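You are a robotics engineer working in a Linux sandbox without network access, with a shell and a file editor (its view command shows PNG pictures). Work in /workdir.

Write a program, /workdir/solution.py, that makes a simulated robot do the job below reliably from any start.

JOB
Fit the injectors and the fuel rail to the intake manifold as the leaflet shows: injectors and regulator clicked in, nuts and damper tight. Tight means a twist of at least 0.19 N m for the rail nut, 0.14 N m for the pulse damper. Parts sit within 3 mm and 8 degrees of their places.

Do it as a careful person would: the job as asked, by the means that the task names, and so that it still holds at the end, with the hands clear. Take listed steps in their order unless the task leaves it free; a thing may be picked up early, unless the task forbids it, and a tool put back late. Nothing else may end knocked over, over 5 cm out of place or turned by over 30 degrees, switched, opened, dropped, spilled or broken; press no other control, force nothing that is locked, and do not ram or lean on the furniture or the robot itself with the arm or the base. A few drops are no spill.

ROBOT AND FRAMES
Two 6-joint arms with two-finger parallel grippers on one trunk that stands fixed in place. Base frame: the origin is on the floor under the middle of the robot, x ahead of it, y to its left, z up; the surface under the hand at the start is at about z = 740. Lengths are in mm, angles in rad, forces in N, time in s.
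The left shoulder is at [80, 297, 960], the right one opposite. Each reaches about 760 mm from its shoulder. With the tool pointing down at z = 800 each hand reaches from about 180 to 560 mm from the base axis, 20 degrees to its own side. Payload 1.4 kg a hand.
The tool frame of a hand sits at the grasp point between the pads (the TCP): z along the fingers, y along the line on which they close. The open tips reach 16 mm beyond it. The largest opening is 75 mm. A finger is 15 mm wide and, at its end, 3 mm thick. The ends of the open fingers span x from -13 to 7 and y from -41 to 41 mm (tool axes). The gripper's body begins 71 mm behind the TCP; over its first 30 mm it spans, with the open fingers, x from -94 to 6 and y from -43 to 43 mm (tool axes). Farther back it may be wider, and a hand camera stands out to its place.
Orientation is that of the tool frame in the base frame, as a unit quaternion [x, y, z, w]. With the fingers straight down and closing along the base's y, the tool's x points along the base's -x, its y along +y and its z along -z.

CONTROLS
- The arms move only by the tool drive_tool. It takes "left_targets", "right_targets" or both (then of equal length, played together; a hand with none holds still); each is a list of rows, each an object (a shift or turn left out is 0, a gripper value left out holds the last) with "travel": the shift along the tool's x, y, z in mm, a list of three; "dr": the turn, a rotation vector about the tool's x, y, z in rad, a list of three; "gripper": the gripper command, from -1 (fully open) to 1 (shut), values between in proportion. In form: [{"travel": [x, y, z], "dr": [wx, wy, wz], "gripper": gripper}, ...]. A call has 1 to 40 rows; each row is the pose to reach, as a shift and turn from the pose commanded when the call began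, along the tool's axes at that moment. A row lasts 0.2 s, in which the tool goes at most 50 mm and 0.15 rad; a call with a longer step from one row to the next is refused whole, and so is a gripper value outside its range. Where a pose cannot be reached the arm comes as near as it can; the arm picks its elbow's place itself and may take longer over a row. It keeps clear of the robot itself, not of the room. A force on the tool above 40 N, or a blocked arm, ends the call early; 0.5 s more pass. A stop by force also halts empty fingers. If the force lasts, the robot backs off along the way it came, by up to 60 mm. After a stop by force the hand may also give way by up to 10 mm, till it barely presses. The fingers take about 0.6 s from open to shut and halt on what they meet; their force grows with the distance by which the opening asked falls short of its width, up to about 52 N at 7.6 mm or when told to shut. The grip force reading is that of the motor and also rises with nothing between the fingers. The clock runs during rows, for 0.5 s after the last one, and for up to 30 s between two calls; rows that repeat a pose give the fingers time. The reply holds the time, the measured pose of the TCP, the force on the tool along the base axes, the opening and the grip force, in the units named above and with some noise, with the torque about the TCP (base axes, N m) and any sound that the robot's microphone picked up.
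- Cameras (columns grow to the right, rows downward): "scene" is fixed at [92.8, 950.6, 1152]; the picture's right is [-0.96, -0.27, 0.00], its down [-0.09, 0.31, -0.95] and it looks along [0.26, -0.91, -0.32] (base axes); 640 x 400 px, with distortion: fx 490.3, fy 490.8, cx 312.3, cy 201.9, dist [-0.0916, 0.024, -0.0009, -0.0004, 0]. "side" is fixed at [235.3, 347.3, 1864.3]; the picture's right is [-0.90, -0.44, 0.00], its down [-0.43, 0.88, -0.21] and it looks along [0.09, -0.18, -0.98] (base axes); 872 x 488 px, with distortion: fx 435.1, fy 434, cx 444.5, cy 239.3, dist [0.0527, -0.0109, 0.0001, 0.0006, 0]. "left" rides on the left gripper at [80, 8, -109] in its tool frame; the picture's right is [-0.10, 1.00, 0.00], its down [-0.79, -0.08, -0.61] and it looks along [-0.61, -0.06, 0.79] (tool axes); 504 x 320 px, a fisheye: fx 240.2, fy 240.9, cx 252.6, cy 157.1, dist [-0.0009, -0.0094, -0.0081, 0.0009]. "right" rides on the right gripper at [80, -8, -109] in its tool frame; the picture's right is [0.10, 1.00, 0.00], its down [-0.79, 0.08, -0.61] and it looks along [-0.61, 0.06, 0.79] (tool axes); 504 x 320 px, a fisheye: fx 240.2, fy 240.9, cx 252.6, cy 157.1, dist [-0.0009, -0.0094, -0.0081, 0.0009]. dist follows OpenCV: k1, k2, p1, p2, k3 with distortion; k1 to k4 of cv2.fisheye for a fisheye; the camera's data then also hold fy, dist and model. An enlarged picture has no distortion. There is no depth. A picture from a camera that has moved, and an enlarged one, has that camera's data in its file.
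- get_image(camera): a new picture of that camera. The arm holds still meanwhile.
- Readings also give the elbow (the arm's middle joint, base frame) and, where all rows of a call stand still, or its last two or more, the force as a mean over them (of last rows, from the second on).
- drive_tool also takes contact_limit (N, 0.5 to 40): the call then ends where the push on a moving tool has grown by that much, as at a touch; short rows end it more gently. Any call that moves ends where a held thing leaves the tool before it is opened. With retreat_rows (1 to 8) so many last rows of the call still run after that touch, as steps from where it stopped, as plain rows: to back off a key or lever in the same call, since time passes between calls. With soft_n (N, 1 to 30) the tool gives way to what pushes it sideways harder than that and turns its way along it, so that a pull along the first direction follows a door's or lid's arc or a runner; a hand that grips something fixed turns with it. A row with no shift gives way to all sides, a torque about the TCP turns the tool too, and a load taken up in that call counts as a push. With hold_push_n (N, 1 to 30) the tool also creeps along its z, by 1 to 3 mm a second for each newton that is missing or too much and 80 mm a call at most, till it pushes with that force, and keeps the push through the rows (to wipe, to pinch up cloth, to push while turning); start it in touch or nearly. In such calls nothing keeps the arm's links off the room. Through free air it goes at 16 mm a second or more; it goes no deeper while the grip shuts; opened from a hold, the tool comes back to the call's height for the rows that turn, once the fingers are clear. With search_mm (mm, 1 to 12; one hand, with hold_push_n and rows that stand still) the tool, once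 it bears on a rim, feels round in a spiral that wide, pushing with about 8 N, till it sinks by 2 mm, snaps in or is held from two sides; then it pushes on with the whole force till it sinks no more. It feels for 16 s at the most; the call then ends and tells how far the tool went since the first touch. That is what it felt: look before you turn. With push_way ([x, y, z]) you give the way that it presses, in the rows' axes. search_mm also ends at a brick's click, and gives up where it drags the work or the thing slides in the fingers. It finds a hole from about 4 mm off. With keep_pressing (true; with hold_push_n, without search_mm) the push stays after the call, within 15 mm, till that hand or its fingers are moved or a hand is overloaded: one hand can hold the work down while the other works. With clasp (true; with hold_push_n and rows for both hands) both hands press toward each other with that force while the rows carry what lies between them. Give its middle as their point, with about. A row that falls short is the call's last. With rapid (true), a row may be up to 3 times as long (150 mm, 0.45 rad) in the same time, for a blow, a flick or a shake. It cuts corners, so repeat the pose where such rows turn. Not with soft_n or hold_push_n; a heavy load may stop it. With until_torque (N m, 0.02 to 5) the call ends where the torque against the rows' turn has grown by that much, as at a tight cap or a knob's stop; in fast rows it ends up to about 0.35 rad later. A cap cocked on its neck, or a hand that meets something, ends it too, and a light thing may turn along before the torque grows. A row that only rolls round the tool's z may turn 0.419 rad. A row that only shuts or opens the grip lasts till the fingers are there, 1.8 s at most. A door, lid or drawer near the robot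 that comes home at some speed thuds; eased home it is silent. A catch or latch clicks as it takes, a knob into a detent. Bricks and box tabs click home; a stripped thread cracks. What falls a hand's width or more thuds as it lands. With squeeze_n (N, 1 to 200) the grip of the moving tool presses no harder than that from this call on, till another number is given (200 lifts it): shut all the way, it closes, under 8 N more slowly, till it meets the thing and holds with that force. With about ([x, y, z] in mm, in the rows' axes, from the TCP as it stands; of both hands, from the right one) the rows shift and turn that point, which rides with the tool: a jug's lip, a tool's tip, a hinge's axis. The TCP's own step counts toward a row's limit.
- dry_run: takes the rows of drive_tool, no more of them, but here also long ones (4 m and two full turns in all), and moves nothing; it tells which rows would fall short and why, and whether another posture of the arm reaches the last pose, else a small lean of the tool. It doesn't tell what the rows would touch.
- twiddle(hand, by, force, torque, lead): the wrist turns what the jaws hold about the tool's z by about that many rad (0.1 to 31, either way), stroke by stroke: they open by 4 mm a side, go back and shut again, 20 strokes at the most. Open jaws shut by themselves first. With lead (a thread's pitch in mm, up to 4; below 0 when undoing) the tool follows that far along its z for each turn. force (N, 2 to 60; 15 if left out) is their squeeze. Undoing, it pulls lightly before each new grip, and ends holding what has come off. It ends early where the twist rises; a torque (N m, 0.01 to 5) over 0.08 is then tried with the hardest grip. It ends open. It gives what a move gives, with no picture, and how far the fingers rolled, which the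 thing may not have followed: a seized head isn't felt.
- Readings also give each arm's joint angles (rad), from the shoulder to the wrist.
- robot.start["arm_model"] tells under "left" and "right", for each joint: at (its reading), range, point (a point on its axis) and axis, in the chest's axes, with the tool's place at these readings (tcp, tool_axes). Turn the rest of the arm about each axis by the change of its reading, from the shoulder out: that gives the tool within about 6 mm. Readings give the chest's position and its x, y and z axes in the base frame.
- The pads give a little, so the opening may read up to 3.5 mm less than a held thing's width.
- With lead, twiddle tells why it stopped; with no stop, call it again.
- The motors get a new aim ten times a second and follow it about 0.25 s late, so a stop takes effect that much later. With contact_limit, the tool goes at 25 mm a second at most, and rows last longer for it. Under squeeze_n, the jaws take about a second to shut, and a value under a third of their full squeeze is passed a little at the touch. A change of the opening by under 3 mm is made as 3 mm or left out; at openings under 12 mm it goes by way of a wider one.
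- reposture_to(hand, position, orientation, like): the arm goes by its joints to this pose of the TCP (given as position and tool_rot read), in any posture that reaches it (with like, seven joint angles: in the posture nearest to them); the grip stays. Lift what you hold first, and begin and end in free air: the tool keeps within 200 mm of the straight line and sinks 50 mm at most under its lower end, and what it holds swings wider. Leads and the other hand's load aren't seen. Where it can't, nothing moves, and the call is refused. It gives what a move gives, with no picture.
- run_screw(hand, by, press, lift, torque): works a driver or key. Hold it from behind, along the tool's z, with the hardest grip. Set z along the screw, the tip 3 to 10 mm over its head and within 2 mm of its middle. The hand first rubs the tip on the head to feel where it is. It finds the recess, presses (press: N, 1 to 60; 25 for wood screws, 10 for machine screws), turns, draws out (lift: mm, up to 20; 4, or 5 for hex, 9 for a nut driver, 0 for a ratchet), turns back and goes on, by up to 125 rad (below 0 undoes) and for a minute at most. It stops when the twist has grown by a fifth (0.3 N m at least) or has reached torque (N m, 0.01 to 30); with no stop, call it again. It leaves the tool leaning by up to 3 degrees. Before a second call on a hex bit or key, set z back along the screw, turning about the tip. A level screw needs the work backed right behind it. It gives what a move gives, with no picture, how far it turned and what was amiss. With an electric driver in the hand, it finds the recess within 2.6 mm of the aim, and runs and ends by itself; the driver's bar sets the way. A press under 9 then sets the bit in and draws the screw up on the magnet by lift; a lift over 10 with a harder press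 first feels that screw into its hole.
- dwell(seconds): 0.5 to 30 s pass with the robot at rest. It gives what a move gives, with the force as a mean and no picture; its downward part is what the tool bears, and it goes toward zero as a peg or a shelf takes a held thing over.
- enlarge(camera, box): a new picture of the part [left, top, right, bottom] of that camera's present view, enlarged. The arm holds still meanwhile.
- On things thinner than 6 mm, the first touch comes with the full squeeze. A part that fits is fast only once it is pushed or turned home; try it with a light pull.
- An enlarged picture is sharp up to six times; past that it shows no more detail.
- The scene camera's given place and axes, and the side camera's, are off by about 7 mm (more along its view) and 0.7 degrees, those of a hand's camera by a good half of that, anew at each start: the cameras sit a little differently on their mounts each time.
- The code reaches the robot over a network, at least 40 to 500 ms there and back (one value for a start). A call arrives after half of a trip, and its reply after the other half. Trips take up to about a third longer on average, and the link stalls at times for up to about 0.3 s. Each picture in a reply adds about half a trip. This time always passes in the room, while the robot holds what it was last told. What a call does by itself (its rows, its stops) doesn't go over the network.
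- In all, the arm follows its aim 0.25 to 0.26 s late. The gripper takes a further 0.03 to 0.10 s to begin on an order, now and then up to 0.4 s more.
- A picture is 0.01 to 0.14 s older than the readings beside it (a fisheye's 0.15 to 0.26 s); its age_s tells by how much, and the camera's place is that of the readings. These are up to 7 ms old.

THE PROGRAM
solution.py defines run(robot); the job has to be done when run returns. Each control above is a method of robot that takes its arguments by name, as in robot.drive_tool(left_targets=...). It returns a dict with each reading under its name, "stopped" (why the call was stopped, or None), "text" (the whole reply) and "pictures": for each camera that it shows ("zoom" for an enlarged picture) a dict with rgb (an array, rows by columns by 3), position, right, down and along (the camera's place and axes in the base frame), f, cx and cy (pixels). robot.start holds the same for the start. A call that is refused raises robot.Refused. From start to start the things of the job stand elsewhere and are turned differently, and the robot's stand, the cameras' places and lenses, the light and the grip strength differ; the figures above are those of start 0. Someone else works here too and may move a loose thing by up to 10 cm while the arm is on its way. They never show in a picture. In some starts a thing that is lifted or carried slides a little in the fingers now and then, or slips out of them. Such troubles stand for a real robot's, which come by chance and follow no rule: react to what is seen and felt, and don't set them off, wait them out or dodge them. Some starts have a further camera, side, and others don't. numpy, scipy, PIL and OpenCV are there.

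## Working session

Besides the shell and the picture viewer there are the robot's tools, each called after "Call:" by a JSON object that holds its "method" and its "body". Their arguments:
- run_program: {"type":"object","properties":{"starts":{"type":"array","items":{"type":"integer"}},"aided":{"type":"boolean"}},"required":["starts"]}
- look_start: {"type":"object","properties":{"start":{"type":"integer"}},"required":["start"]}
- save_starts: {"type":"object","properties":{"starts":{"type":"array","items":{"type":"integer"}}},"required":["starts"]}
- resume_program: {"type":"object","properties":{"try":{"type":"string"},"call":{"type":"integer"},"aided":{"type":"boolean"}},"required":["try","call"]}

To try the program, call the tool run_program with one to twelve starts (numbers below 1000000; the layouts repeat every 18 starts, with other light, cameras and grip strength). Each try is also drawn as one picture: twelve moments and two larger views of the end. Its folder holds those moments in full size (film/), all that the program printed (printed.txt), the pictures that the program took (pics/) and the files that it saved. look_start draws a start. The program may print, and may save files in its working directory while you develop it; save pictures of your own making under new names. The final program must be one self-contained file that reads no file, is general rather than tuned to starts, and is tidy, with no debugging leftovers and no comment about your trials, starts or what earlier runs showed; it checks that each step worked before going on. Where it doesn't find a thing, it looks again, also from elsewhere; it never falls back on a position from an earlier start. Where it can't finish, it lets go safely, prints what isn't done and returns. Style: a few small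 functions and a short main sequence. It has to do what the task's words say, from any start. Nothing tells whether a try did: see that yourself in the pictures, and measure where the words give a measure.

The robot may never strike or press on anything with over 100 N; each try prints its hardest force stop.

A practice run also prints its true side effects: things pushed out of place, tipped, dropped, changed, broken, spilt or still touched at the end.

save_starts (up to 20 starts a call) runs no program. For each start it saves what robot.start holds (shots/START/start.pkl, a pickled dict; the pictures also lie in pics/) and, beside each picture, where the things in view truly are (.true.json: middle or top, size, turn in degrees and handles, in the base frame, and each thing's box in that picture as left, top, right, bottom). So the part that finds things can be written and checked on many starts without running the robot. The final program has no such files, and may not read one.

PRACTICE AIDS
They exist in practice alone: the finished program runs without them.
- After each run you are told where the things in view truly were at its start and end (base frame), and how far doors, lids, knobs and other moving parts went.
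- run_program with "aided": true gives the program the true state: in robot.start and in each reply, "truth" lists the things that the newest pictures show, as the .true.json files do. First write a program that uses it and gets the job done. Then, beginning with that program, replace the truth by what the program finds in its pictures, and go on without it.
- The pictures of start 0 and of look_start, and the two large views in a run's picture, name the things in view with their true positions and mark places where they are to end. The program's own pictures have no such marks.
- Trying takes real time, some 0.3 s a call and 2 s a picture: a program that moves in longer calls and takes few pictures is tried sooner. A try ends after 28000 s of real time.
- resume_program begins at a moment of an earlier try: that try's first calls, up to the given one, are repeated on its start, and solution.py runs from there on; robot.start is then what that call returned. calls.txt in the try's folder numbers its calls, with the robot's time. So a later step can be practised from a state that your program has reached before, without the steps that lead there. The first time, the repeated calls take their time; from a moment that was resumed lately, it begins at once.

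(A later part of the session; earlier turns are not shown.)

```bash
cd /workdir; cat src/c_view.py src/d_arm.py
```

```text
# ---------------------------------------------------------------- pictures

# An edge of a strongly coloured part shows that colour on one side: these weigh red, green and blue for it.
PAINTS = {"orange": [0.85, -0.3, -0.55], "green": [-0.85, 1.4, -0.55], "red": [1.0, -0.9, -0.1]}


class View:
    """A picture with its lens and the camera's pose (x right, y down, z along the view)."""

    def __init__(self, picture):
        self.rgb = np.ascontiguousarray(picture["rgb"])
        self.model = picture.get("model", "pinhole")
        self.dist = np.asarray(picture.get("dist", np.zeros(5)), float)
        self.focal = np.array([picture["f"], picture.get("fy", picture["f"])], float)
        self.centre = np.array([picture["cx"], picture["cy"]], float)
        self.size = np.array(self.rgb.shape[1::-1])
        self.given = frame(picture["position"], picture["along"], np.asarray(picture["right"], float))
        self.at = self.given
        self.smooth = cv2.GaussianBlur(np.log(self.rgb.astype(np.float32) + 12), (0, 0), 0.8)

    def pixels(self, local):
        """Where points given in the camera's frame show."""
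        k, flat, z = self.dist, local[..., :2], local[..., 2:]
        r = np.maximum(norm(flat, axis=-1, keepdims=True), 1e-9)
        if self.model == "fisheye":
            a = np.minimum(np.arctan2(r, z), 1.45)
            return flat / r * a * np.polyval([k[3], k[2], k[1], k[0], 1], a * a) * self.focal + self.centre
        flat = flat / np.maximum(z, 0.2 * r)
        r2 = np.minimum((flat ** 2).sum(-1, keepdims=True), 2.0)
        skew = 2 * flat * (flat @ k[[3, 2]])[..., None] + r2 * k[[3, 2]]
        return (flat * (1 + k[0] * r2 + k[1] * r2 ** 2) + skew) * self.focal + self.centre

    def project(self, points):
        return self.pixels(apply(inverse(self.at), points))

    def rays(self, pixels):
        flat = (np.asarray(pixels, float).reshape(-1, 1, 2) - self.centre) / self.focal
        if self.model == "fisheye":
            flat = cv2.fisheye.undistortPoints(flat, np.eye(3), self.dist)
        else:
            flat = cv2.undistortPoints(flat, np.eye(3), self.dist)
        return unit(np.c_[flat[:, 0], np.ones(len(flat))]) @ self.at[:3, :3].T

    def on_level(self, pixels, z):
        rays = self.rays(pixels)
        return self.at[:3, 3] + rays * ((z - self.at[2, 3]) / np.minimum(rays[:, 2:], -1e-3))

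    def inside(self, pixels, margin=0):
        ok = ((pixels >= margin) & (pixels <= self.size - 1 - margin)).all(-1)
        if self.model == "fisheye":
            ok &= norm(pixels - self.centre, axis=-1) < 0.485 * self.size[0] - margin
        return ok


def sample(image, pixels):
    p = pixels.astype(np.float32)
    return cv2.remap(image, p[..., 0], p[..., 1], cv2.INTER_LINEAR, borderMode=cv2.BORDER_REPLICATE)


class Outline:
    """The edges of a shape that a view shows, as points. The shape's pose is given in the camera's frame."""

    def __init__(self, view, shape, local, screens=(), step=None):
        self.view, self.shape, self.eye = view, shape, inverse(local)[:3, 3]
        parts = [solid.outline(self.eye, step or np.clip(shape.reach / 40, 0.7, 2.5)) for solid in shape]
        points, tangents = (np.vstack([part[i] for part in parts]) for i in (0, 1))
        index = np.flatnonzero(view.inside(view.pixels(apply(local, points)), 3))
        for screen, at in [(shape, local), *screens]:
            if len(index):
                back = inverse(at)
                index = index[~screen.hides(apply(back @ local, points[index]), back[:3, 3])]
        self.points, self.tangents = points[index], tangents[index]
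        self.paint = np.repeat([PAINTS.get(solid.colour, 0 * X) for solid in shape], [len(part[0]) for part in parts], 0)[index]
        self.scale = view.focal[0] / norm(self.points - self.eye, axis=1)
        self.place(local)

    def holds_for(self, local):
        return angle(inverse(local)[:3, 3] - self.shape.middle, self.eye - self.shape.middle) < 0.03

    def place(self, local):
        self.origin = self.view.pixels(apply(local, self.points))
        self.along = unit(self.view.pixels(apply(local, self.points + 0.1 * self.tangents)) - self.origin)
        self.normal = self.along[:, ::-1] * [1, -1]

    def moved(self, local):
        return ((self.view.pixels(apply(local, self.points)) - self.origin) * self.normal).sum(-1)

    def search(self, span):
        """For each point, the picture's edges within a span: their offsets and strengths, and how sharply to aim."""
        if not len(self.points):
            return np.zeros((0, 4)), np.zeros((0, 4)), np.zeros(0)
        span = np.clip(span * np.median(self.scale), 3, 60)
        steps = np.arange(-int(span) - 2, int(span) + 3)
        line = self.origin[:, None] + steps[None, :, None] * self.normal[:, None]
        profile = sum(sample(self.view.smooth, line + k * self.along[:, None]) for k in (-1.5, 0, 1.5)) / 3
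        slope = norm(profile[:, 2:] - profile[:, :-2], axis=-1) * self.view.inside(line[:, 1:-1], 1)
        before, here, after = slope[:, :-2], slope[:, 1:-1], slope[:, 2:]
        tinge = ndimage.maximum_filter1d(((profile - self.view.arm.grey) * self.paint[:, None]).sum(-1), 7)[:, 2:-2]
        painted = np.where(self.paint.any(1)[:, None], np.clip(tinge / 0.2 - 0.5, 0.05, 1), 1)
        peaks = np.where((here > before) & (here >= after), here * painted, 0)
        exact = steps[2:-2] + 0.5 * (before - after) / np.minimum(before - 2 * here + after, -1e-6)
        best = np.argsort(-peaks, axis=1)[:, :4]
        peaks = np.take_along_axis(peaks, best, 1)
        strength = peaks ** 2 / (peaks ** 2 + 0.15 ** 2) * np.sqrt(peaks / (peaks[:, :1] + 1e-6))
        return np.take_along_axis(exact, best, 1) * (peaks > 0), strength, np.full(len(peaks), max(span / 5.5, 0.75))


def fit(place, spread, spans, start=None):
    """Adjusts numbers, which are zero give or take their spread, till shapes lie on the pictures' edges.

    place(numbers) lists (view, shape, its pose in the camera's frame, what may hide it). Edges are sought
    within each of the spans in turn. Returns the numbers, their covariance and the outlines, each with
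    the sureness of its points.
    """
    spread, eye = np.asarray(spread, float), np.eye(len(spread))
    x, outlines = np.zeros(len(spread)) if start is None else start / spread, itertools.repeat(None)
    for span in spans:
        items = place(x * spread)
        outlines = [old if old and old.holds_for(item[2]) else Outline(*item) for old, item in zip(outlines, items)]
        for outline, item in zip(outlines, items):
            outline.place(item[2])
        offset, strength, sharp = (np.concatenate(column) for column in zip(*[o.search(span) for o in outlines]))
        varied = np.array([[item[2] for item in place((x + e) * spread)] for e in eye * 1e-3])
        slope = np.hstack([outline.moved(varied[:, i]) for i, outline in enumerate(outlines)]).T * 1e3
        play, move = 0.2 * np.concatenate([outline.scale for outline in outlines]), np.zeros(len(x))
        for width in np.geomspace(2.6, 1, 10)[:, None] * sharp:
            gap = offset - (slope @ move)[:, None]
            share = strength * np.exp(-0.5 * (gap / width[:, None]) ** 2)
            sure = share.sum(1) / (share.sum(1) + 0.15)
            weight = 0.5 * sure / (width ** 2 + play ** 2)
            stiffness = slope.T @ (slope * weight[:, None]) + eye
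            move += np.linalg.solve(stiffness, slope.T @ (weight * (share * gap).sum(1) / (share.sum(1) + 1e-9)) - x - move)
        x = x + move
    for outline, part in zip(outlines, np.split(sure, np.cumsum([len(outline.points) for outline in outlines]))):
        outline.sure = part
    return x * spread, np.linalg.inv(stiffness) * np.outer(spread, spread), outlines


# ---------------------------------------------------------------- arms

LINKS, BEND, TCP = np.array([264.0, 252.2, 73.7]), 0.2404, np.array([43.0, 0, 167.0])
LOW = np.array([-2.5, -1.536, 0.035, -1.536, -1.536, -2.059])
HIGH = np.array([2.5, 2.059, 3.054, 1.536, 1.536, 2.059])
# An arm's lasting errors (its shoulder's pose, its joints' zeros, its hand's pose), and those that change as it moves.
ERRORS = np.r_[[12] * 3, [0.02] * 3, [0.015] * 3, [0.06] * 3, [1.5] * 3, [0.007] * 3]
WANDER = np.r_[[1.3] * 3, [0.005] * 3]
STIFFNESS, FLEX = np.array([300e3, 370e3, 370e3, 11e3, 11e3, 11e3]), 0.22


class Trouble(Exception):
    """A step has not worked out."""


class Lost(Trouble):
    """A thing is not where it should be."""

    def __init__(self, thing):
        super().__init__(f"the {thing.kind.name} is not where it was")
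        self.thing = thing


def chain(q):
    """The joints' places and the tool's pose, from the shoulder's axis, at the joint angles q."""
    yaw, slopes = turns(Z, q[..., 0]), np.cumsum(q[..., 1:4], -1) - [0, BEND, 0]
    steps = np.stack([np.sin(slopes), 0 * slopes, np.cos(slopes)], -1) * LINKS[:, None]
    points = (np.cumsum(steps, -2) + 20 * X) @ np.swapaxes(yaw, -1, -2)
    rot = yaw @ turns(Y, slopes[..., 2]) @ turns(X, q[..., 4]) @ turns(Z, q[..., 5])
    return points, pose(points[..., 2, :] + rot @ TCP, rot)


def joint_angles(tool):
    """The angles that bring the tool there; the arm is straight where that is too far."""
    wrist = tool[..., :3, 3] - tool[..., :3, :3] @ TCP
    yaw = np.arctan2(wrist[..., 1], wrist[..., 0])
    rot = turns(Z, -yaw) @ tool[..., :3, :3]
    slope = wrap(np.arctan2(rot[..., 0, 2], rot[..., 2, 2]) - 2.3) + 2.3
    out = np.hypot(wrist[..., 0], wrist[..., 1]) - 20 - LINKS[2] * np.sin(slope)
    up = wrist[..., 2] - LINKS[2] * np.cos(slope)
    elbow = np.arccos(np.clip((out ** 2 + up ** 2 - LINKS[0] ** 2 - LINKS[1] ** 2) / (2 * LINKS[0] * LINKS[1]), -1, 1))
    shoulder = np.arctan2(out, up) - np.arctan2(LINKS[1] * np.sin(elbow), LINKS[0] + LINKS[1] * np.cos(elbow))
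    return np.stack([yaw, shoulder, elbow + BEND, slope - shoulder - elbow - BEND,
                     np.arcsin(np.clip(-rot[..., 1, 2], -1, 1)), np.arctan2(rot[..., 1, 0], rot[..., 1, 1])], -1)


def leeway(q):
    """How far the joints are from their stops, and the arm from being straight."""
    straight = (q[..., 2] - BEND - 0.15) / 2
    return np.minimum(np.minimum(np.minimum(q - LOW, HIGH - q).min(-1), straight), 1.3 - np.abs(q[..., 4]))


class Arm:
    """An arm with its camera. It learns how its true pose differs from the readings."""

    def __init__(self, robot, side, things):
        self.robot, self.side, self.things, self.sign = robot, side, things, 1 if side == "left" else -1
        self.shoulder = pose([60, 300 * self.sign, 960])
        self.error, self.doubt, self.wander = np.zeros(len(ERRORS)), np.diag(ERRORS ** 2), np.zeros(6)
        self.other, self.load, self.grey = None, None, np.zeros(3)
        self.note(robot.start)
        self.whole = View(robot.start["pictures"][side])
        self.mount = self.given_mount = inverse(self.read) @ self.whole.given

    def note(self, reply):
        self.reply, self.gap = reply, reply[self.side + "_finger_gap"]
        self.force, self.moment = (np.array(reply[self.side + key]) for key in ("_force", "_moment"))
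        self.set_read(pose(reply[self.side + "_position"], Rotation.from_quat(reply[self.side + "_tool_rot"]).as_matrix()))
        return reply

    def set_read(self, read):
        self.read, self.q = read, joint_angles(inverse(self.shoulder) @ read)
        self.at = self.tool(self.q)

    def base(self):
        return nudged(self.shoulder, self.error[:6])

    def tool(self, q, error=None):
        """The tool's true pose where the joints read q."""
        e = self.error if error is None else error
        return nudged(nudged(self.shoulder, e[:6]) @ chain(q + e[6:12])[1], e[12:] + self.wander)

    def angles(self, tools):
        """What the joints read where the tool truly has these poses."""
        hand = nudged(np.eye(4), self.error[12:] + self.wander)
        return joint_angles(inverse(self.base()) @ tools @ inverse(hand)) - self.error[6:12]

    def slope(self):
        """How the camera's pose changes with each error."""
        here = self.at @ self.mount
        return np.array([difference(here, self.tool(self.q, self.error + e) @ self.mount) / e.sum()
                         for e in np.diag(ERRORS * 1e-3)]).T

    def root(self):
        """The camera's pose is off by this matrix times standard numbers."""
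        slope = self.slope()
        return 1.5 * np.linalg.cholesky(slope @ self.doubt @ slope.T + np.diag(WANDER ** 2))

    def learn(self, camera, doubt):
        """Takes in a measured pose of the camera. What the lasting errors leave open holds only nearby."""
        before, noise, self.wander = self.error, doubt + np.diag(WANDER ** 2), np.zeros(6)
        for _ in range(3):
            self.at = self.tool(self.q)
            slope = self.slope()
            gain = self.doubt @ slope.T @ np.linalg.inv(slope @ self.doubt @ slope.T + noise)
            self.error = before + gain @ (difference(self.at @ self.mount, camera) + slope @ (self.error - before))
        self.doubt = self.doubt - gain @ slope @ self.doubt + np.diag((0.005 * ERRORS) ** 2)
        for _ in range(2):
            self.wander = self.wander + difference(self.tool(self.q), camera @ inverse(self.mount))
        self.at = self.tool(self.q)

    def forget(self, q):
        """Lets the error that holds only nearby fade for a move to the angles q."""
        self.wander = self.wander * np.exp(-(norm(q - self.q) / 0.7) ** 2)
        self.at = self.tool(self.q)

    def drive(self, path, **options):
        """Plays the joint angles of a path as rows; tells whether the call was stopped."""
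        steps = difference(self.read, self.shoulder @ chain(np.asarray(path))[1])
        rows = [dict(travel=step[:3].tolist(), dr=step[3:].tolist()) for step in steps]
        return self.note(self.robot.drive_tool(**{self.side + "_targets": rows}, **options))["stopped"]

    def follow(self, path, pace=1.0):
        """Goes through a dense path of joint angles in free air."""
        reads = self.shoulder @ chain(path)[1]
        steps = difference(reads[:-1], reads[1:])
        rows = np.r_[0, np.cumsum(np.maximum(norm(steps[:, :3], axis=1) / 38, norm(steps[:, 3:], axis=1) / 0.115))] / pace
        marks = np.linspace(0, max(rows[-1] - 0.2, 0), int(rows[-1]) + 2)[1:]
        marks = np.r_[marks, rows[-1]] if rows[-1] > 0.4 else rows[-1:]
        path = np.transpose([np.interp(marks, rows, column) for column in path.T])
        for chunk in np.array_split(path, len(path) // 20 + 1):
            if self.drive(chunk):
                raise Trouble(f"the {self.side} arm was stopped on its way")

    def line(self, target):
        step = difference(self.at, target)
        return self.angles(np.array([nudged(self.at, step * s) for s in np.linspace(0, 1, 12)]))

    def slide(self, target, pace=1.0, within=None):
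        """Goes straight to a pose, then corrects till it is within so many mm."""
        self.follow(self.line(target), pace)
        if within:
            self.settle(target, within)

    def settle(self, target, within):
        for _ in range(4):
            miss = difference(self.at, target)
            if norm(miss[:3]) < within and norm(miss[3:]) < within / 60:
                return
            self.follow(self.line(target))

    def push(self, force, seconds=1.0, **options):
        """Creeps straight down, by about a mm a second for each newton that is missing."""
        rows = {self.side + "_targets": [{}] * int(np.clip(seconds * 5, 2, 40))}
        self.note(self.robot.drive_tool(**rows, hold_push_n=force, push_way=(-self.at[2, :3]).tolist(), **options))

    def press(self, point, force):
        """Presses straight down at a point for a moment; tells whether it snapped.

        Each soft joint is aimed as far beyond its place as it gives way under that force.
        """
        local = apply(inverse(self.at), point)
        levers = np.array([apply(self.tool(self.q + e), local)[2] - point[2] for e in np.eye(6) * 1e-4]) * 1e4
        beyond = self.angles(shifted(self.at, -Z * FLEX * force)) - self.q - force * levers / STIFFNESS
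        self.drive(self.q + np.outer(np.interp(range(1, 18), [0, 8, 12, 17], [0, 1, 1, 0]), beyond))
        return "heard: snap" in self.reply["text"]

    def jaws(self, gap, squeeze=200):
        rows = [dict(gripper=float(np.clip(1 - gap / 37.5, -1, 1)))]
        self.note(self.robot.drive_tool(**{self.side + "_targets": rows}, squeeze_n=squeeze))

    def rest(self, seconds=0.5):
        self.note(self.robot.dwell(seconds=seconds))

    def picture(self, point=None, size=None):
        """The camera's whole picture, or the enlarged part that is size mm wide at a point."""
        if point is None:
            view = self.whole = View(self.robot.get_image(camera=self.side)["pictures"][self.side])
        else:
            local = apply(inverse(self.at @ self.mount), point)
            half = np.clip(self.whole.focal[0] * size / 2 / norm(local), 42, 150)
            middle = np.clip(self.whole.pixels(local), half, self.whole.size - half)
            box = np.r_[middle - half, middle + half].round().astype(int).tolist()
            view = View(self.robot.enlarge(camera=self.side, box=box)["pictures"]["zoom"])
        self.set_read(view.given @ inverse(self.given_mount))
        view.at, view.arm = self.at @ self.mount, self
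        view.hand = [(fingers(round(self.gap)), inverse(self.mount))]
        return view
```

```bash
cd /workdir; cat src/e_routes.py src/f_sight.py
```

```text
# ---------------------------------------------------------------- keeping clear of things

@functools.lru_cache(maxsize=None)
def hand_skin():
    """Points on the shut hand, the room that each needs, and how each moves with the gap."""
    jaws = np.vstack([Shape(*fingers(0)[:2]).skin(6), Shape(*fingers(0)[2:6]).skin(15)])
    points = np.vstack([jaws, Shape(fingers(0)[6], *HAND_BODY).skin(22)])
    travel = np.sign(points) * Y / 2 * (np.arange(len(points)) < len(jaws))[:, None]
    return points, np.clip(0.06 * norm(points - PINCH, axis=1) - 1, 0, 9), travel


def hand_points(gap):
    points, needs, travel = hand_skin()
    return points + travel * gap, needs


def arm_solids(arm, q, gap):
    """The arm as a list of shapes with their poses."""
    joints = np.vstack([[0, 0, -90], chain(q + arm.error[6:12])[0]])
    links = Shape(*[Tube(-25, norm(b - a) + 25, 40, at=frame(a, b - a, Y + 0.1)) for a, b in zip(joints, joints[1:])])
    return [(links, arm.base()), (HAND_BODY, arm.tool(q)), (fingers(round(gap)), arm.tool(q))]


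def obstacles(arm, but=None, other=True):
    """What the arm must keep clear of, as shapes with their poses."""
    out = [(thing.shape, thing.at) for thing in arm.things if thing is not but and thing.arm is not arm]
    out.append((STAND, arm.base() @ inverse(arm.shoulder)))
    return out + (arm_solids(arm.other, arm.other.q, arm.other.gap) if other else [])


def clearance(points, needs, solids, limit=25.0, floor=TABLE):
    """For each set of points, the least room to spare; up to a limit."""
    room = np.minimum((points[..., 2] - floor - needs).min(-1), limit)
    needs = np.broadcast_to(needs, points.shape[1])
    middle = points.mean(1)
    reach = (norm(points - middle[:, None], axis=-1) + needs).max(1)
    for shape, at in solids:
        back = inverse(at)
        outside = norm(np.maximum(np.abs(apply(back, middle) - shape.middle) - shape.high + shape.middle, 0), axis=1)
        near = np.flatnonzero((outside < reach + limit) & (room > -3))
        if len(near):
            local = apply(back, points[near].reshape(-1, 3))
            spare = np.maximum(shape.low - local, local - shape.high).max(1) - np.tile(needs, len(near))
            close = spare < np.repeat(room[near], len(needs))
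            spare[close] = shape.distance(local[close], limit + needs.max()) - np.tile(needs, len(near))[close]
            room[near] = np.minimum(room[near], spare.reshape(len(near), -1).min(1))
    return room


def room_for(arm, q, gap, solids, load=None):
    """The clearance of the arm, and of what it holds, at each of many joint angles."""
    joints, tools = chain(q + arm.error[6:12])
    hand, needs = hand_points(gap)
    if load:
        hand, needs = np.vstack([hand, apply(load.hold, load.kind.skin)]), np.r_[needs, np.zeros(len(load.kind.skin))]
    hand = apply(arm.base() @ tools @ nudged(np.eye(4), arm.error[12:] + arm.wander), hand)
    links = np.concatenate([joints[:, :1] + np.linspace(0, 1, 7)[:, None] * (joints[:, 1:2] - joints[:, :1]),
                            joints[:, 2:]], 1)
    return np.minimum(clearance(hand, needs, solids), clearance(apply(arm.base(), links), 42.0, solids))


def reachable(q):
    return np.clip(q, LOW + 0.04 + np.eye(6)[2] * 0.4, HIGH - 0.04)


def home(arm):
    return pose([270, 390 * arm.sign, 1010], turn(Z * 0.4 * arm.sign) @ DOWN)


def detours(arm, target):
    """Lists of joint angles to pass on the way to a pose, the shortest first."""
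    def raised(tool, lift):
        return reachable(arm.angles(shifted(tool, Z * lift)))

    yield []
    for lift in (25, 60, 110, 180):
        level = max(arm.at[2, 3], target[2, 3]) + lift
        ends = [raised(tool, level - tool[2, 3]) for tool in (arm.at, target)]
        yield from (ends[:1], ends[1:], ends, [raised(arm.at, lift), raised(target, lift)])
    yield [raised(arm.at, 60), arm.angles(home(arm)), raised(target, 60)]
    chance = np.random.default_rng(0)
    for _ in range(60):
        backs = [raised(tool @ pose(-Z * chance.uniform(0, 60)), chance.uniform(0, 120)) for tool in (arm.at, target)]
        yield [backs[0], reachable((backs[0] + backs[1]) / 2 + chance.normal(0, 0.35, 6)), backs[1]]


def route(arm, target):
    """A dense path of joint angles to a pose that keeps clear of everything, if there is one."""
    solids, best = obstacles(arm), (-8, None)
    for stops in detours(arm, target):
        stops = [arm.q, *stops, arm.angles(target)]
        path = np.vstack([arm.q] + [np.linspace(a, b, int(norm(b - a) / 0.04) + 3)[1:] for a, b in zip(stops, stops[1:])])
        room = room_for(arm, path, arm.gap, solids, arm.load)
        gone = np.r_[0, np.cumsum(norm(np.diff(chain(path)[1][:, :3, 3], axis=0), axis=1))]
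        wanted = np.minimum(np.minimum(room[0] + 0.15 * gone, room[-1] + 0.15 * (gone[-1] - gone)) - 2, 18)
        best = max(best, ((room - wanted).min(), path), key=lambda pair: pair[0])
        if best[0] >= 0:
            break
    return best[1]


def move(arm, target):
    arm.forget(arm.angles(target))
    path = route(arm, target)
    if path is None:
        raise Trouble(f"the {arm.side} arm finds no free way")
    arm.follow(path)


def park(arm):
    if norm(arm.at[:3, 3] - home(arm)[:3, 3]) > 30:
        move(arm, home(arm))


def unseen(arm, points, eye, but=None):
    """Which of the points are hidden from the eye."""
    return np.any([shape.hides(apply(inverse(at), points), apply(inverse(at), eye))
                   for shape, at in obstacles(arm, but)], axis=0)


def vantages(arm, point, distance, slope, tried, but):
    """Poses from which the arm's camera sees the point well, and from another side than those tried."""
    yaw, fall, away = grid(np.arange(-2.2, 2.3, 0.2), np.arange(0.35, 1.6, 0.12), distance * np.array([1, 1.3, 1.7, 2.2])).T
    rays = np.c_[np.cos(fall) * np.cos(yaw), np.cos(fall) * np.sin(yaw), -np.sin(fall)]
    rots = turns(Z, yaw) @ DOWN @ turns(Y, fall - 1.26)
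    eyes = point - rays * away[:, None]
    tools = pose(eyes - rots @ arm.mount[:3, 3], rots)
    q = arm.angles(tools)
    cost = np.abs(fall - slope) + 2 * np.log(away / distance) + 0.2 * np.abs(q[:, 4:]).sum(1) + 0.1 * norm(q - arm.q, axis=1)
    for eye in tried:
        cost += 2 * (rays @ unit(point - eye)) ** 4
    order = np.array([i for i in np.argsort(cost) if leeway(q[i]) > 0.08][:300], int)
    if len(order):
        order = order[room_for(arm, q[order], arm.gap, obstacles(arm), arm.load) > 20][:60]
    hidden = [unseen(arm, point + grid([-8, 0, 8], [-8, 0, 8], [-4, 6]), eyes[i], but).mean() for i in order]
    return tools[order[np.argsort(cost[order] + 5 * np.array(hidden))]]


def go_and_see(arm, point, distance, slope, tried=(), but=None):
    """Takes the arm's camera to where it sees the point; tells whether it could."""
    for target in vantages(arm, point, distance, slope, tried, but)[:15:3]:
        if route(arm, target) is not None:
            move(arm, target)
            return True
    return False


# ---------------------------------------------------------------- finding things

@functools.lru_cache(maxsize=8)
def edge_maps(view, blur):
    """For each of eight directions, how much more of an edge across it each pixel is than its surroundings."""
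    dx, dy = (cv2.Sobel(view.smooth, cv2.CV_32F, *order) / 4 for order in ((1, 0), (0, 1)))
    xx, xy, yy = ((a * b).sum(-1) for a, b in ((dx, dx), (dx, dy), (dy, dy)))
    maps = []
    for a in np.arange(8) * np.pi / 8:
        share = (xx * np.cos(a) ** 2 + xy * np.sin(2 * a) + yy * np.sin(a) ** 2) / (xx + yy + 1e-9)
        edge = (share ** 3 * (xx + yy) / (xx + yy + 0.04)).astype(np.float32)
        maps.append(cv2.GaussianBlur(edge, (0, 0), blur) - cv2.blur(edge, (41, 41)))
    return np.array(maps)


def screens_for(view, but):
    """What may hide a thing in a view, with poses in the camera's frame."""
    back = inverse(view.at)
    others = [(thing.shape, back @ thing.at) for thing in view.arm.things if thing is not but]
    other_hand = view.arm.other
    return view.hand + others + [(shape, back @ other_hand.at) for shape in (fingers(round(other_hand.gap)), HAND_BODY)]


def edge_scores(view, maps, outline, pixels):
    """How well an outline lies on edges, for many places in the picture of its points."""
    bins = np.round(np.arctan2(outline.normal[:, 1], outline.normal[:, 0]) * 8 / np.pi).astype(int) % 8
    whole = np.clip(pixels.round().astype(int), 0, view.size - 1)
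    return (maps[bins, whole[..., 1], whole[..., 0]] * view.inside(pixels)).sum(-1) / (len(bins) + 5)


def sureness(outlines):
    sure = np.concatenate([outline.sure for outline in outlines])
    return sure.sum() / (len(sure) + 8)


def first_sight(view, manifold, reach):
    """The sureness, pose and doubt of a camera, when both it and the manifold's place are hardly known."""
    maps, guesses, fits = edge_maps(view, 2.2), [], []
    shifts = grid(np.arange(-reach, reach, 4.5), np.arange(-1.4 * reach, 1.4 * reach, 4.5), [0])
    for yaw in np.arange(-0.24, 0.25, 0.04):
        at = manifold.at @ upright([0, 0, 0], yaw)
        outline = Outline(view, manifold.shape, inverse(view.at) @ at, step=14)
        scores = edge_scores(view, maps, outline, view.project(apply(at, outline.points) + shifts[:, None]))
        guesses += [(scores[i], shifted(at, shifts[i])) for i in np.argsort(-scores)[:60]]
    for _, at in apart(guesses, 25)[:8]:
        camera = manifold.at @ inverse(at) @ view.at
        swings = [difference(camera, turned(camera, axis * 1e-3, manifold.middle)) * 70 for axis in np.eye(3)]
        root = np.transpose([*np.eye(6)[:3] * 12, *swings])
        numbers, doubt, outlines = fit(
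            lambda x: [(view, manifold.shape, inverse(nudged(camera, root @ x)) @ manifold.at, view.hand)],
            np.ones(6), [22, 16, 10, 5])
        fits.append((sureness(outlines), nudged(camera, root @ numbers), root @ doubt @ root.T))
    return max(fits, key=lambda found: found[0])


def apart(guesses, gap):
    """The best guesses (score, pose), without those that lie near a better one."""
    kept = []
    for score, at in sorted(guesses, key=lambda guess: -guess[0]):
        if all(norm(at[:3, 3] - other[:3, 3]) + 40 * norm(at[:3, :3] - other[:3, :3]) > gap for _, other in kept):
            kept.append((score, at))
    return kept


def play_of(thing, spread=None):
    """The axes, in a thing's frame, along and about which its pose is in doubt, and by how much."""
    if not thing.arm:
        return pose(thing.shape.middle), spread or [0.6, 0.6, 0.5, 0.004, 0.01, 0.003]
    tool, spine = inverse(thing.hold), thing.kind.spine[:3, 2]
    axes = frame(apply(tool, PINCH), spine, np.cross(tool[:3, 1], spine))
    return axes, [3, 1, 5, 0.01, 0.05, 0.03] if thing.kind is RAIL else [2, 1, 2, 0.02, 0.06, 0.04]


def measure(views, thing=None, spread=None):
    """Fits the cameras, and a thing, to the manifold and to what is fitted to it, all at once. Tells how well."""
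    arms, things = list(dict.fromkeys(view.arm for view in views)), views[0].arm.things
    free = [other for other in things if other is thing or other.fitted and other.kind is RAIL]
    shown = [things[0], *free] + [other for other in things if other.fitted and other.kind is INJECTOR and other not in free]
    roots, plays = [arm.root() for arm in arms], [play_of(other, spread if other is thing else None) for other in free]
    screens = {(view, other): screens_for(view, other) for view in views for other in shown}

    def poses(x):
        steps = iter(x.reshape(-1, 6))
        at = {arm: nudged(arm.at @ arm.mount, root @ next(steps)) for arm, root in zip(arms, roots)}
        for other, (axes, _) in zip(free, plays):
            base = at[other.arm] @ inverse(other.arm.mount) @ other.hold if other.arm else other.rest
            at[other] = base @ nudged(axes, next(steps)) @ inverse(axes)
        return at

    def placed(x):
        at = poses(x)
        backs = {arm: inverse(at[arm]) for arm in arms}
        return [(view, other.shape, backs[view.arm] @ at.get(other, other.rest), screens[view, other])
                for view in views for other in shown]

    def attempt(spans, start=None):
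        numbers, doubt, outlines = fit(placed, spread, spans, start)
        groups = [[o for o in outlines if o.view.arm is arm and o.shape is not (thing and thing.shape)] for arm in arms]
        groups += [outlines[shown.index(thing)::len(shown)]] if thing else []
        return [sureness(group) for group in groups], numbers, doubt

    spread, wide = np.concatenate([np.ones(6 * len(arms))] + [play for _, play in plays]), [9, 5, 2.5, 1.2]
    things_still = np.where(np.arange(len(spread)) < 6 * len(arms), 1, 0.02)
    found = [attempt([1.5, 1.2], fit(placed, spread * things_still, wide[:3])[0]), attempt(wide)]
    for start in np.random.default_rng(0).normal(0, spread, (5, len(spread))):
        if max(min(sure) for sure, *_ in found) < 0.52:
            found.append(attempt(wide, start))
    sure, numbers, doubt = max(found, key=lambda one: min(one[0]) + one[0][-1])
    if min(sure) > 0.38:
        at = poses(numbers)
        for i, (arm, root) in enumerate(zip(arms, roots)):
            arm.learn(at[arm], root @ doubt[6 * i:6 * i + 6, 6 * i:6 * i + 6] @ root.T)
        for other in free:
            other.rest, other.hold = at[other], inverse(other.arm.at) @ at[other] if other.arm else None
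        for view in views:
            view.at = at[view.arm]
    return min(sure)


def pictures(arm, points, size):
    """A whole picture, and enlarged ones of those points that the camera can see."""
    arm.rest()
    whole = arm.picture()
    return [whole] + [arm.picture(point, size) for point in np.array(points)[in_sight(whole, points)]]


def fit_mount(arm):
    """Learns from the fingers' outlines how the camera sits on the hand."""
    views = []
    for gap in (22, 75):
        arm.jaws(gap)
        arm.rest()
        views.append((arm.picture(apply(arm.at, [-8, 0, 0]), 125), fingers(round(arm.gap, 1))))
    mount = arm.mount
    numbers, _, outlines = fit(lambda x: [(view, shape, inverse(nudged(mount, x)), [], 1.0) for view, shape in views],
                               [3] * 3 + [0.005] * 3, [8, 4, 1.8, 1])
    if sureness(outlines) > 0.4:
        arm.mount = nudged(mount, numbers)
```

```bash
cd /workdir; cat src/g_find.py src/h_survey.py
```

```text
# ---------------------------------------------------------------- finding loose things

# Each colour's ranges of hue, saturation and brightness, measured from the manifold's grey.
COLOURS = {"green": (135, 161, 0.33, 9, -9, 9), "red": (-8, 20, 0.4, 9, -9, 9), "orange": (25, 44, 0.48, 9, -9, 9),
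           "wood": (43, 72, 0.2, 0.75, -9, 9), "gold": (63, 110, 0.5, 1.3, -9, 9), "yellow": (70, 95, 1.1, 9, -9, 9),
           "black": (-180, 180, 0, 0.35, -9, -0.9), "dark": (-180, 180, 0, 0.35, -9, -0.55),
           "white": (-180, 180, 0, 0.15, 0.05, 9)}
BASES = (MANIFOLD, SEAL_BOARD, FITTINGS_BOARD, RAIL_REST)


@functools.lru_cache(maxsize=64)
def open_pixels(view):
    """Which pixels the hand does not cover."""
    mask, (shape, local) = np.ones(view.rgb.shape[:2], np.float32), view.hand[0]
    for solid in shape:
        cv2.fillConvexPoly(mask, cv2.convexHull(view.pixels(apply(local, solid.corners)).astype(np.int32)), 0)
    return mask


@functools.lru_cache(maxsize=64)
def coloured(view, colour):
    r, g, b = np.moveaxis(view.smooth - view.arm.grey, -1, 0)
    values = np.degrees(np.arctan2(g - b, r - g)), np.hypot(g - b, r - g), (r + g + b) / 3
    ranges = np.reshape(COLOURS[colour], (3, 2))
    return open_pixels(view) * np.all([(v >= low) & (v <= high) for v, (low, high) in zip(values, ranges)], axis=0)


def in_sight(view, points):
    pixels = view.project(points)
    return view.inside(pixels, 2) & (sample(open_pixels(view), pixels[None])[0] > 0.5)


def first_hit(things, starts, rays):
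    """Where rays that run downward meet the table or what stands on it as a base."""
    heights = np.arange(TABLE + 75, TABLE - 0.5, -1.0)
    points = starts[..., None, :] + rays[..., None, :] * ((heights - starts[..., 2:]) / rays[..., 2:])[..., None]
    hit = points[..., 2] <= TABLE
    for thing in things:
        if thing.kind in BASES:
            hit |= (thing.shape.distance(apply(inverse(thing.at), points.reshape(-1, 3)), 1) <= 0).reshape(hit.shape)
    return points[np.arange(len(points)), hit.argmax(-1)]


def ground(things, points):
    return first_hit(things, np.reshape(points, (-1, 3)), -Z)[:, 2]


def spots(view, kind, count=6):
    """The likeliest places of a thing of this kind, by its colour, that no known thing explains."""
    things, eye = view.arm.things, view.at[:3, 3]
    middle = view.rays(view.size * [0.5, 0.2 if view.model == "fisheye" else 0.5])[0]
    size = view.focal[0] * min(kind.paint.std(0).max() * 0.7, 30) * max(-middle[2], 0.3) / (eye[2] - TABLE)
    share = cv2.GaussianBlur(coloured(view, kind.colour), (0, 0), size)
    tops = (share == ndimage.maximum_filter(share, int(3 * size) + 3)) & (share > 0.08)
    pixels = np.argwhere(tops)[np.argsort(-share[tops])][:80, ::-1]
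    rays = view.rays(np.vstack([view.centre, pixels]))[1:]
    rays = rays[view.inside(pixels, 2) & (rays[:, 2] < -0.3)]
    hits = first_hit(things, eye, rays)
    places = hits + rays * apply(kind.rests[0], kind.paint)[:, 2].mean() / rays[:, 2:]
    free = (np.abs(apply(inverse(things[0].at), places)[:, :2] - [115, 0]) < [325, 650]).all(1)
    for thing in things:
        local = [apply(inverse(thing.at), points) for points in (places, hits)]
        if thing.kind.colour == kind.colour:
            free &= ~thing.shape.hides(local[1], apply(inverse(thing.at), eye)) & (thing.shape.distance(local[1], 10) > 3)
        if thing.kind not in BASES:
            free &= thing.shape.distance(local[0], 10) > 2
    return places[free][:count]


def grain_of(kind):
    return float(np.clip(kind.shape.reach / 24, 0.9, 6))


def scan(view, kind, place, rests, yaws=(-np.pi, np.pi)):
    """Guesses (score, pose) of how a thing of the kind rests with its coloured part near a place."""
    grain, scale = grain_of(kind), view.focal[0] / norm(place - view.at[:3, 3])
    edges = edge_maps(view, round(max(grain * scale * 0.8, 1) * 2) / 2)
    colour = cv2.GaussianBlur(coloured(view, kind.colour), (0, 0), max(grain * scale * 0.5, 0.7))
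    shifts, painted = grid(*[np.arange(-10, 11) * grain] * 2), []
    level = np.median(ground(view.arm.things, place + grid([-4, 0, 4], [-4, 0, 4], [0])))

    def pixels(points):
        here = view.project(points)
        return here + np.tensordot(shifts, [view.project(points + axis) - here for axis in (X, Y)], 1)

    for rest in rests:
        twins = max(1, sum(rest[2, :3] @ twin[:3, :3] @ rest[2, :3] > 0.999 for twin in kind.twins))
        step = 2.5 * grain / kind.shape.reach if twins < 12 else 7
        for yaw in np.arange(yaws[0], min(yaws[1], yaws[0] + 2 * np.pi / twins), step):
            at = upright(Z * level, yaw) @ rest
            at = shifted(at, (place - apply(at, kind.paint).mean(0)) * [1, 1, 0])
            painted.append((sample(colour, pixels(apply(at, kind.paint))).mean(1), at))
    enough, guesses = 0.7 * max(shares.max() for shares, _ in painted), []
    for shares, at in painted:
        if shares.max() >= enough:
            outline = Outline(view, kind.shape, inverse(view.at) @ at, step=2.2 * grain)
            scores = edge_scores(view, edges, outline, pixels(apply(at, outline.points))) + 0.15 * shares
            guesses.append((scores.max(), shifted(at, np.r_[shifts[scores.argmax()], 0])))
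    return apart(guesses, 8 * grain)


def refine(views, thing, spread, spans, axes=None, play=1.5):
    """Fits a thing's pose, which is in doubt by a spread along and about some axes. Returns its quality and pose.

    Pictures taken from elsewhere than the first may each be off by some play.
    """
    shape, at, middle = thing.shape, thing.at, thing.middle
    axes = pose(middle) if axes is None else axes
    screens = [screens_for(view, thing) for view in views]
    apart_from_first = [norm(view.at[:3, 3] - views[0].at[:3, 3]) > 5 for view in views]

    def moved(x):
        return nudged(axes, x[:6]) @ inverse(axes) @ at

    def placed(x):
        offsets = iter(x[6:].reshape(-1, 3))
        return [(view, shape, inverse(view.at) @ shifted(moved(x), next(offsets) if off else 0), hiding)
                for view, off, hiding in zip(views, apart_from_first, screens)]

    numbers, _, outlines = fit(placed, np.r_[spread, [play] * 3 * sum(apart_from_first)], spans)
    return sureness(outlines) * min(1, 0.5 + tint(views, thing, moved(numbers))), moved(numbers)


def tint(views, thing, at):
    """The share of a thing's coloured part that shows its colour."""
    points, shares = apply(at, thing.kind.paint), []
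    for view in views:
        seen = in_sight(view, points)
        for other in view.arm.things:
            if other is not thing:
                seen &= ~other.shape.hides(*[apply(inverse(other.at), p) for p in (points, view.at[:3, 3])])
        shares += list(sample(coloured(view, thing.kind.colour), view.project(points)[None])[0][seen])
    return sum(shares) / (len(shares) + 3)


def identify(views, kind, guesses, known=(0, None)):
    """The best quality and pose that a thing of the kind has, of some guesses and one that is known."""
    grain, slack = grain_of(kind), 0.25 if kind in (INJECTOR, REGULATOR) else 0.06 if kind is RAIL else 0.012
    spread, found = [3 * grain, 3 * grain, 2 + 20 * slack, slack, slack, 0.2], [known]
    for _, at in guesses:
        points = apply(at, kind.skin)
        best = sorted(views, key=lambda view: -in_sight(view, points).mean() / norm(view.at[:3, 3] - at[:3, 3]))[:4]
        found.append(refine(best, Thing(kind, at), spread, [3 * grain, 1.8 * grain, 0.7 * grain]))
    return max(found, key=lambda pair: pair[0])


def find_large(views, kind):
    """The best quality and pose of a large thing, from whole pictures."""
    seeds = [(view, place) for view in views for place in spots(view, kind, 2)]
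    ring = kind.shape.reach * 0.8 * spun(12)[:, :3, 0]
    seeds.sort(key=lambda seed: seed[0].rays(seed[0].project(seed[1]))[0, 2] - in_sight(seed[0], seed[1] + ring).mean())
    chosen = []
    for view, place in seeds:
        if sum(norm(place - other) < 100 for _, other in chosen) < 2:
            chosen.append((view, place))
    return identify(views, kind, [guess for view, place in chosen[:6] for guess in scan(view, kind, place, kind.rests)[:2]])


def find_leaflet(views, manifold):
    places = apply(manifold.at, grid([280, 380], [-180, -60, 60, 180], [140]))
    best = sorted(views, key=lambda view: -in_sight(view, places - [70, 0, 130]).sum())[:2]
    guesses = [guess for view in best for place in places for guess in scan(view, LEAFLET, place, LEAFLET.rests, (-0.5, 0.5))]
    return identify(views, LEAFLET, apart(guesses, 40)[:6])


# ---------------------------------------------------------------- the bench and what is on it

SEEN = 0.5
LARGE = {SEAL_BOARD: 0.4, FITTINGS_BOARD: 0.4, RAIL: 0.45, RAIL_REST: 0.5, LEAFLET: 0.4}
PARTS = {SEAL: 4, INJECTOR: 4, SPACER: 2, NUT: 2, REGULATOR: 1, DAMPER: 1, RAIL: 1, DRIVER: 1}
PINS = {SEAL: (SEAL_BOARD, [(-85, 48), (-61, 16), (-85, -16), (-61, -48)]),
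        SPACER: (FITTINGS_BOARD, [(-75, 45.5), (-75, -4.5)]), NUT: (FITTINGS_BOARD, [(-15, 45.5), (-15, -4.5)]),
        DAMPER: (FITTINGS_BOARD, [(-45, -47)]), DRIVER: (FITTINGS_BOARD, [(69.5, -42)])}
LEANING = {INJECTOR: [lying(10 + 35 * abs(slope) - 40 * slope, slope, roll)
                      for slope in (-0.7, -0.35, 0, 0.35, 0.7) for roll in np.arange(8) * np.pi / 4],
           REGULATOR: [lying(20 - 20 * slope, slope, roll) for slope in (-0.8, 0.3) for roll in np.arange(8) * np.pi / 4]}


class Bench:
    """The two arms and the things that are known."""

    def __init__(self, robot):
        self.manifold = Thing(MANIFOLD, pose([480, -10, TABLE]))
        self.things = [self.manifold]
        self.arms = [Arm(robot, side, self.things) for side in ("left", "right")]
        self.arms[0].other, self.arms[1].other = self.arms[::-1]

    def all(self, kind):
        return [thing for thing in self.things if thing.kind is kind]

    def nearest_arms(self, point):
        return sorted(self.arms, key=lambda arm: norm(arm.shoulder[:3, 3] - point))


@contextlib.contextmanager
def keeping_high(arm):
    """Keeps the arm over the height of whatever may lie on the table."""
    unknown = Thing(Kind("unknown", Box([200, -600, 0], [900, 900, 140])), pose(Z * TABLE))
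    arm.things.append(unknown)
    try:
        yield unknown
    finally:
        arm.things.remove(unknown)


def view_from_above(arm, point, distance, slope, tried=()):
    with keeping_high(arm) as unknown:
        return go_and_see(arm, point, distance, slope, tried, unknown)


def first_look(arm, manifold, anchor):
    """Finds the manifold. The anchor arm says where it stands; the other learns where it is itself."""
    for out, across, tilt in ((370, 110, 0.15), (400, 180, 0.3), (330, 60, 0.1)):
        with keeping_high(arm):
            move(arm, pose([out, across * arm.sign, 1040], turn(-Z * 0.35 * arm.sign) @ DOWN @ turn(-Y * tilt)))
        arm.rest()
        view = arm.picture()
        sure, camera, doubt = first_sight(view, manifold, 150 if anchor else 70)
        if sure > SEEN:
            off = (apply(view.at @ inverse(camera), manifold.middle) - manifold.middle) * [anchor, anchor, 0]
            manifold.rest = shifted(manifold.rest, off)
            arm.doubt[:2, :2] += np.eye(2) * (30 if anchor else 10) ** 2
            return arm.learn(shifted(camera, off), doubt)
    raise Trouble("the manifold is not to be seen")


def calibrate(arm, manifold, anchor):
    """Learns the arm's errors and its camera's grey from the manifold. Returns the pictures."""
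    first_look(arm, manifold, anchor)
    point, views = apply(manifold.at, [20, 60 * arm.sign, 40]), []
    for slope in (0.8, 1.3, 0.6):
        if view_from_above(arm, point, 300, slope, [view.at[:3, 3] for view in views] + [arm.at[:3, 3]]):
            whole, *enlarged = pictures(arm, [point], 260)
            measure([whole, *enlarged])
            views.append(whole)
    casting = apply(manifold.at, np.r_[grid([-10, 10], range(-150, 150, 10), [37]), grid([100, 112], range(-150, 140, 10), [66])])
    arm.grey = np.median(np.vstack([sample(view.smooth, view.project(casting)[None])[0][in_sight(view, casting)]
                                    for view in views]), 0)
    if anchor:
        off = np.r_[-arm.error[:2], 0]
        arm.error[:2], manifold.rest = 0, shifted(manifold.rest, off)
        arm.set_read(arm.read)
        for view in views:
            view.at = shifted(view.at, off)
    return views


def sweep(arm, slope=1.3):
    """Wide pictures of the arm's half of the table."""
    views = []
    for x, y in ((340, 120), (340, 380), (540, 430), (720, 400), (620, 200)):
        if view_from_above(arm, np.array([x, y * arm.sign, TABLE + 10]), 350, slope):
            arm.rest()
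            views.append(arm.picture())
    return views


def survey(bench):
    """Calibrates the arms and finds the large things, then the small ones."""
    views = []
    for arm in bench.arms:
        with keeping_high(arm):
            park(arm)
        fit_mount(arm)
    for arm in bench.arms:
        views += calibrate(arm, bench.manifold, arm is bench.arms[0]) + sweep(arm)
        with keeping_high(arm):
            park(arm)
    for kind in LARGE:
        search(bench, kind, views)
    for kind in (DRIVER, SPACER, NUT, DAMPER, REGULATOR, SEAL, INJECTOR):
        search(bench, kind, views, on_pins(bench, kind))


def on_pins(bench, kind):
    """The places on the boards that are meant for things of the kind."""
    board_kind, pins = PINS.get(kind, (None, []))
    return [apply(board.at, [way * x, way * y, BOARD_TOP + kind.paint[:, 2].mean()]) for board in bench.all(board_kind)
            for way in np.sign(board.at[0, 0]) * np.array([1, -1]) for x, y in pins]


def likely_places(kind, views):
    """Where the colour of a kind shows, first where it does in most pictures."""
    seen = np.vstack([np.zeros((0, 3))] + [spots(view, kind) for view in views])
    for _ in range(8):
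        if len(seen):
            near = norm(seen[:, None] - seen, axis=-1) < 25
            crowd = near[near.sum(1).argmax()]
            yield np.median(seen[crowd], 0)
            seen = seen[~crowd]


def search(bench, kind, views, places=()):
    """Finds things of the kind at some places or where wide pictures hint at them. Tells whether all are known."""
    if kind in LARGE:
        quality, at = find_leaflet(views, bench.manifold) if kind is LEAFLET else find_large(views, kind)
        bench.things += [Thing(kind, at)] if quality > LARGE[kind] else []
        return bool(bench.all(kind))
    for place in itertools.chain(places, likely_places(kind, views)):
        if all(thing.shape.distance(apply(inverse(thing.at), [place]))[0] > 6 for thing in bench.all(kind)):
            quality, at = inspect(bench, kind, place)
            if quality > SEEN and all(norm(apply(at, kind.shape.middle) - thing.middle) > 10 for thing in bench.all(kind)):
                bench.things.append(Thing(kind, at))
        if len(bench.all(kind)) >= PARTS[kind]:
            return True
    return False


def look_for(bench, kind, near=None):
    """Looks for missing things of a kind: round a place, then all over the table, each time from other sides."""
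    tried = []
    for slope in (1.3, 1.0, 0.8) if near is not None else ():
        for arm in bench.nearest_arms(near):
            park(arm.other)
            if view_from_above(arm, np.r_[near[:2], TABLE + 20], 300, slope, tried):
                views = pictures(arm, [np.r_[near[:2], TABLE + 20]], 300)
                tried.append(views[0].at[:3, 3])
                if search(bench, kind, views):
                    return
                break
    for slope, arm in itertools.product((1.0, 1.45, 0.7), bench.arms):
        park(arm.other)
        if search(bench, kind, sweep(arm, slope), on_pins(bench, kind)):
            return
    raise Trouble(f"a {kind.name} is not to be found")


def close_view(bench, place, size, tried):
    """An enlarged picture of a place, from where an arm is if that will do, else from a new side."""
    around = place + grid([-15, 15], [-15, 15], [5])
    for arm in bench.nearest_arms(place):
        camera = arm.at @ arm.mount
        local = apply(inverse(camera), around)
        near = norm(local, axis=1).max() < 280 and (unit(local)[:, 2] > 0.85).all()
        if tried or not near or fingers(round(arm.gap)).hides(apply(arm.mount, local), arm.mount[:3, 3]).any():
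            park(arm.other)
            if not go_and_see(arm, place, 200, 1.15, tried):
                continue
            arm.rest()
        return arm.picture(place, size)


def recognise(views, kind, place, before):
    """The best quality and pose of a thing of the kind near a place, given the best one so far."""
    best = identify(views, kind, scan(views[0], kind, place, kind.rests)[:3] + ([before] if before[0] else []))
    for spot in spots(views[0], kind, 3):
        if best[0] < SEEN and 6 < norm(spot - place) < 45:
            best = identify(views, kind, scan(views[0], kind, spot, kind.rests)[:2], best)
    if kind in LEANING and len(views) > 1 and 0.25 < best[0] < 0.56:
        heading = np.arctan2(best[1][1, 2], best[1][0, 2])
        for yaw in (heading, heading + np.pi):
            guesses = scan(views[0], kind, apply(best[1], kind.paint).mean(0), LEANING[kind], (yaw - 0.45, yaw + 0.45))
            best = identify(views, kind, guesses[:3], best)
    return best


def inspect(bench, kind, place):
    """The best quality and pose of a thing of the kind at a place. What can lean is seen from two sides."""
    views, best = [], (0, None)
    while len(views) < 3:
        view = close_view(bench, place, 2 * kind.shape.reach + 60, [view.at[:3, 3] for view in views])
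        if view is None:
            break
        views.insert(0, view)
        best = recognise(views, kind, place, best)
        if best[0] < 0.25 or best[0] > SEEN and (kind not in LEANING or len(views) > 1):
            break
        place = apply(best[1], kind.paint).mean(0)
    return best
```

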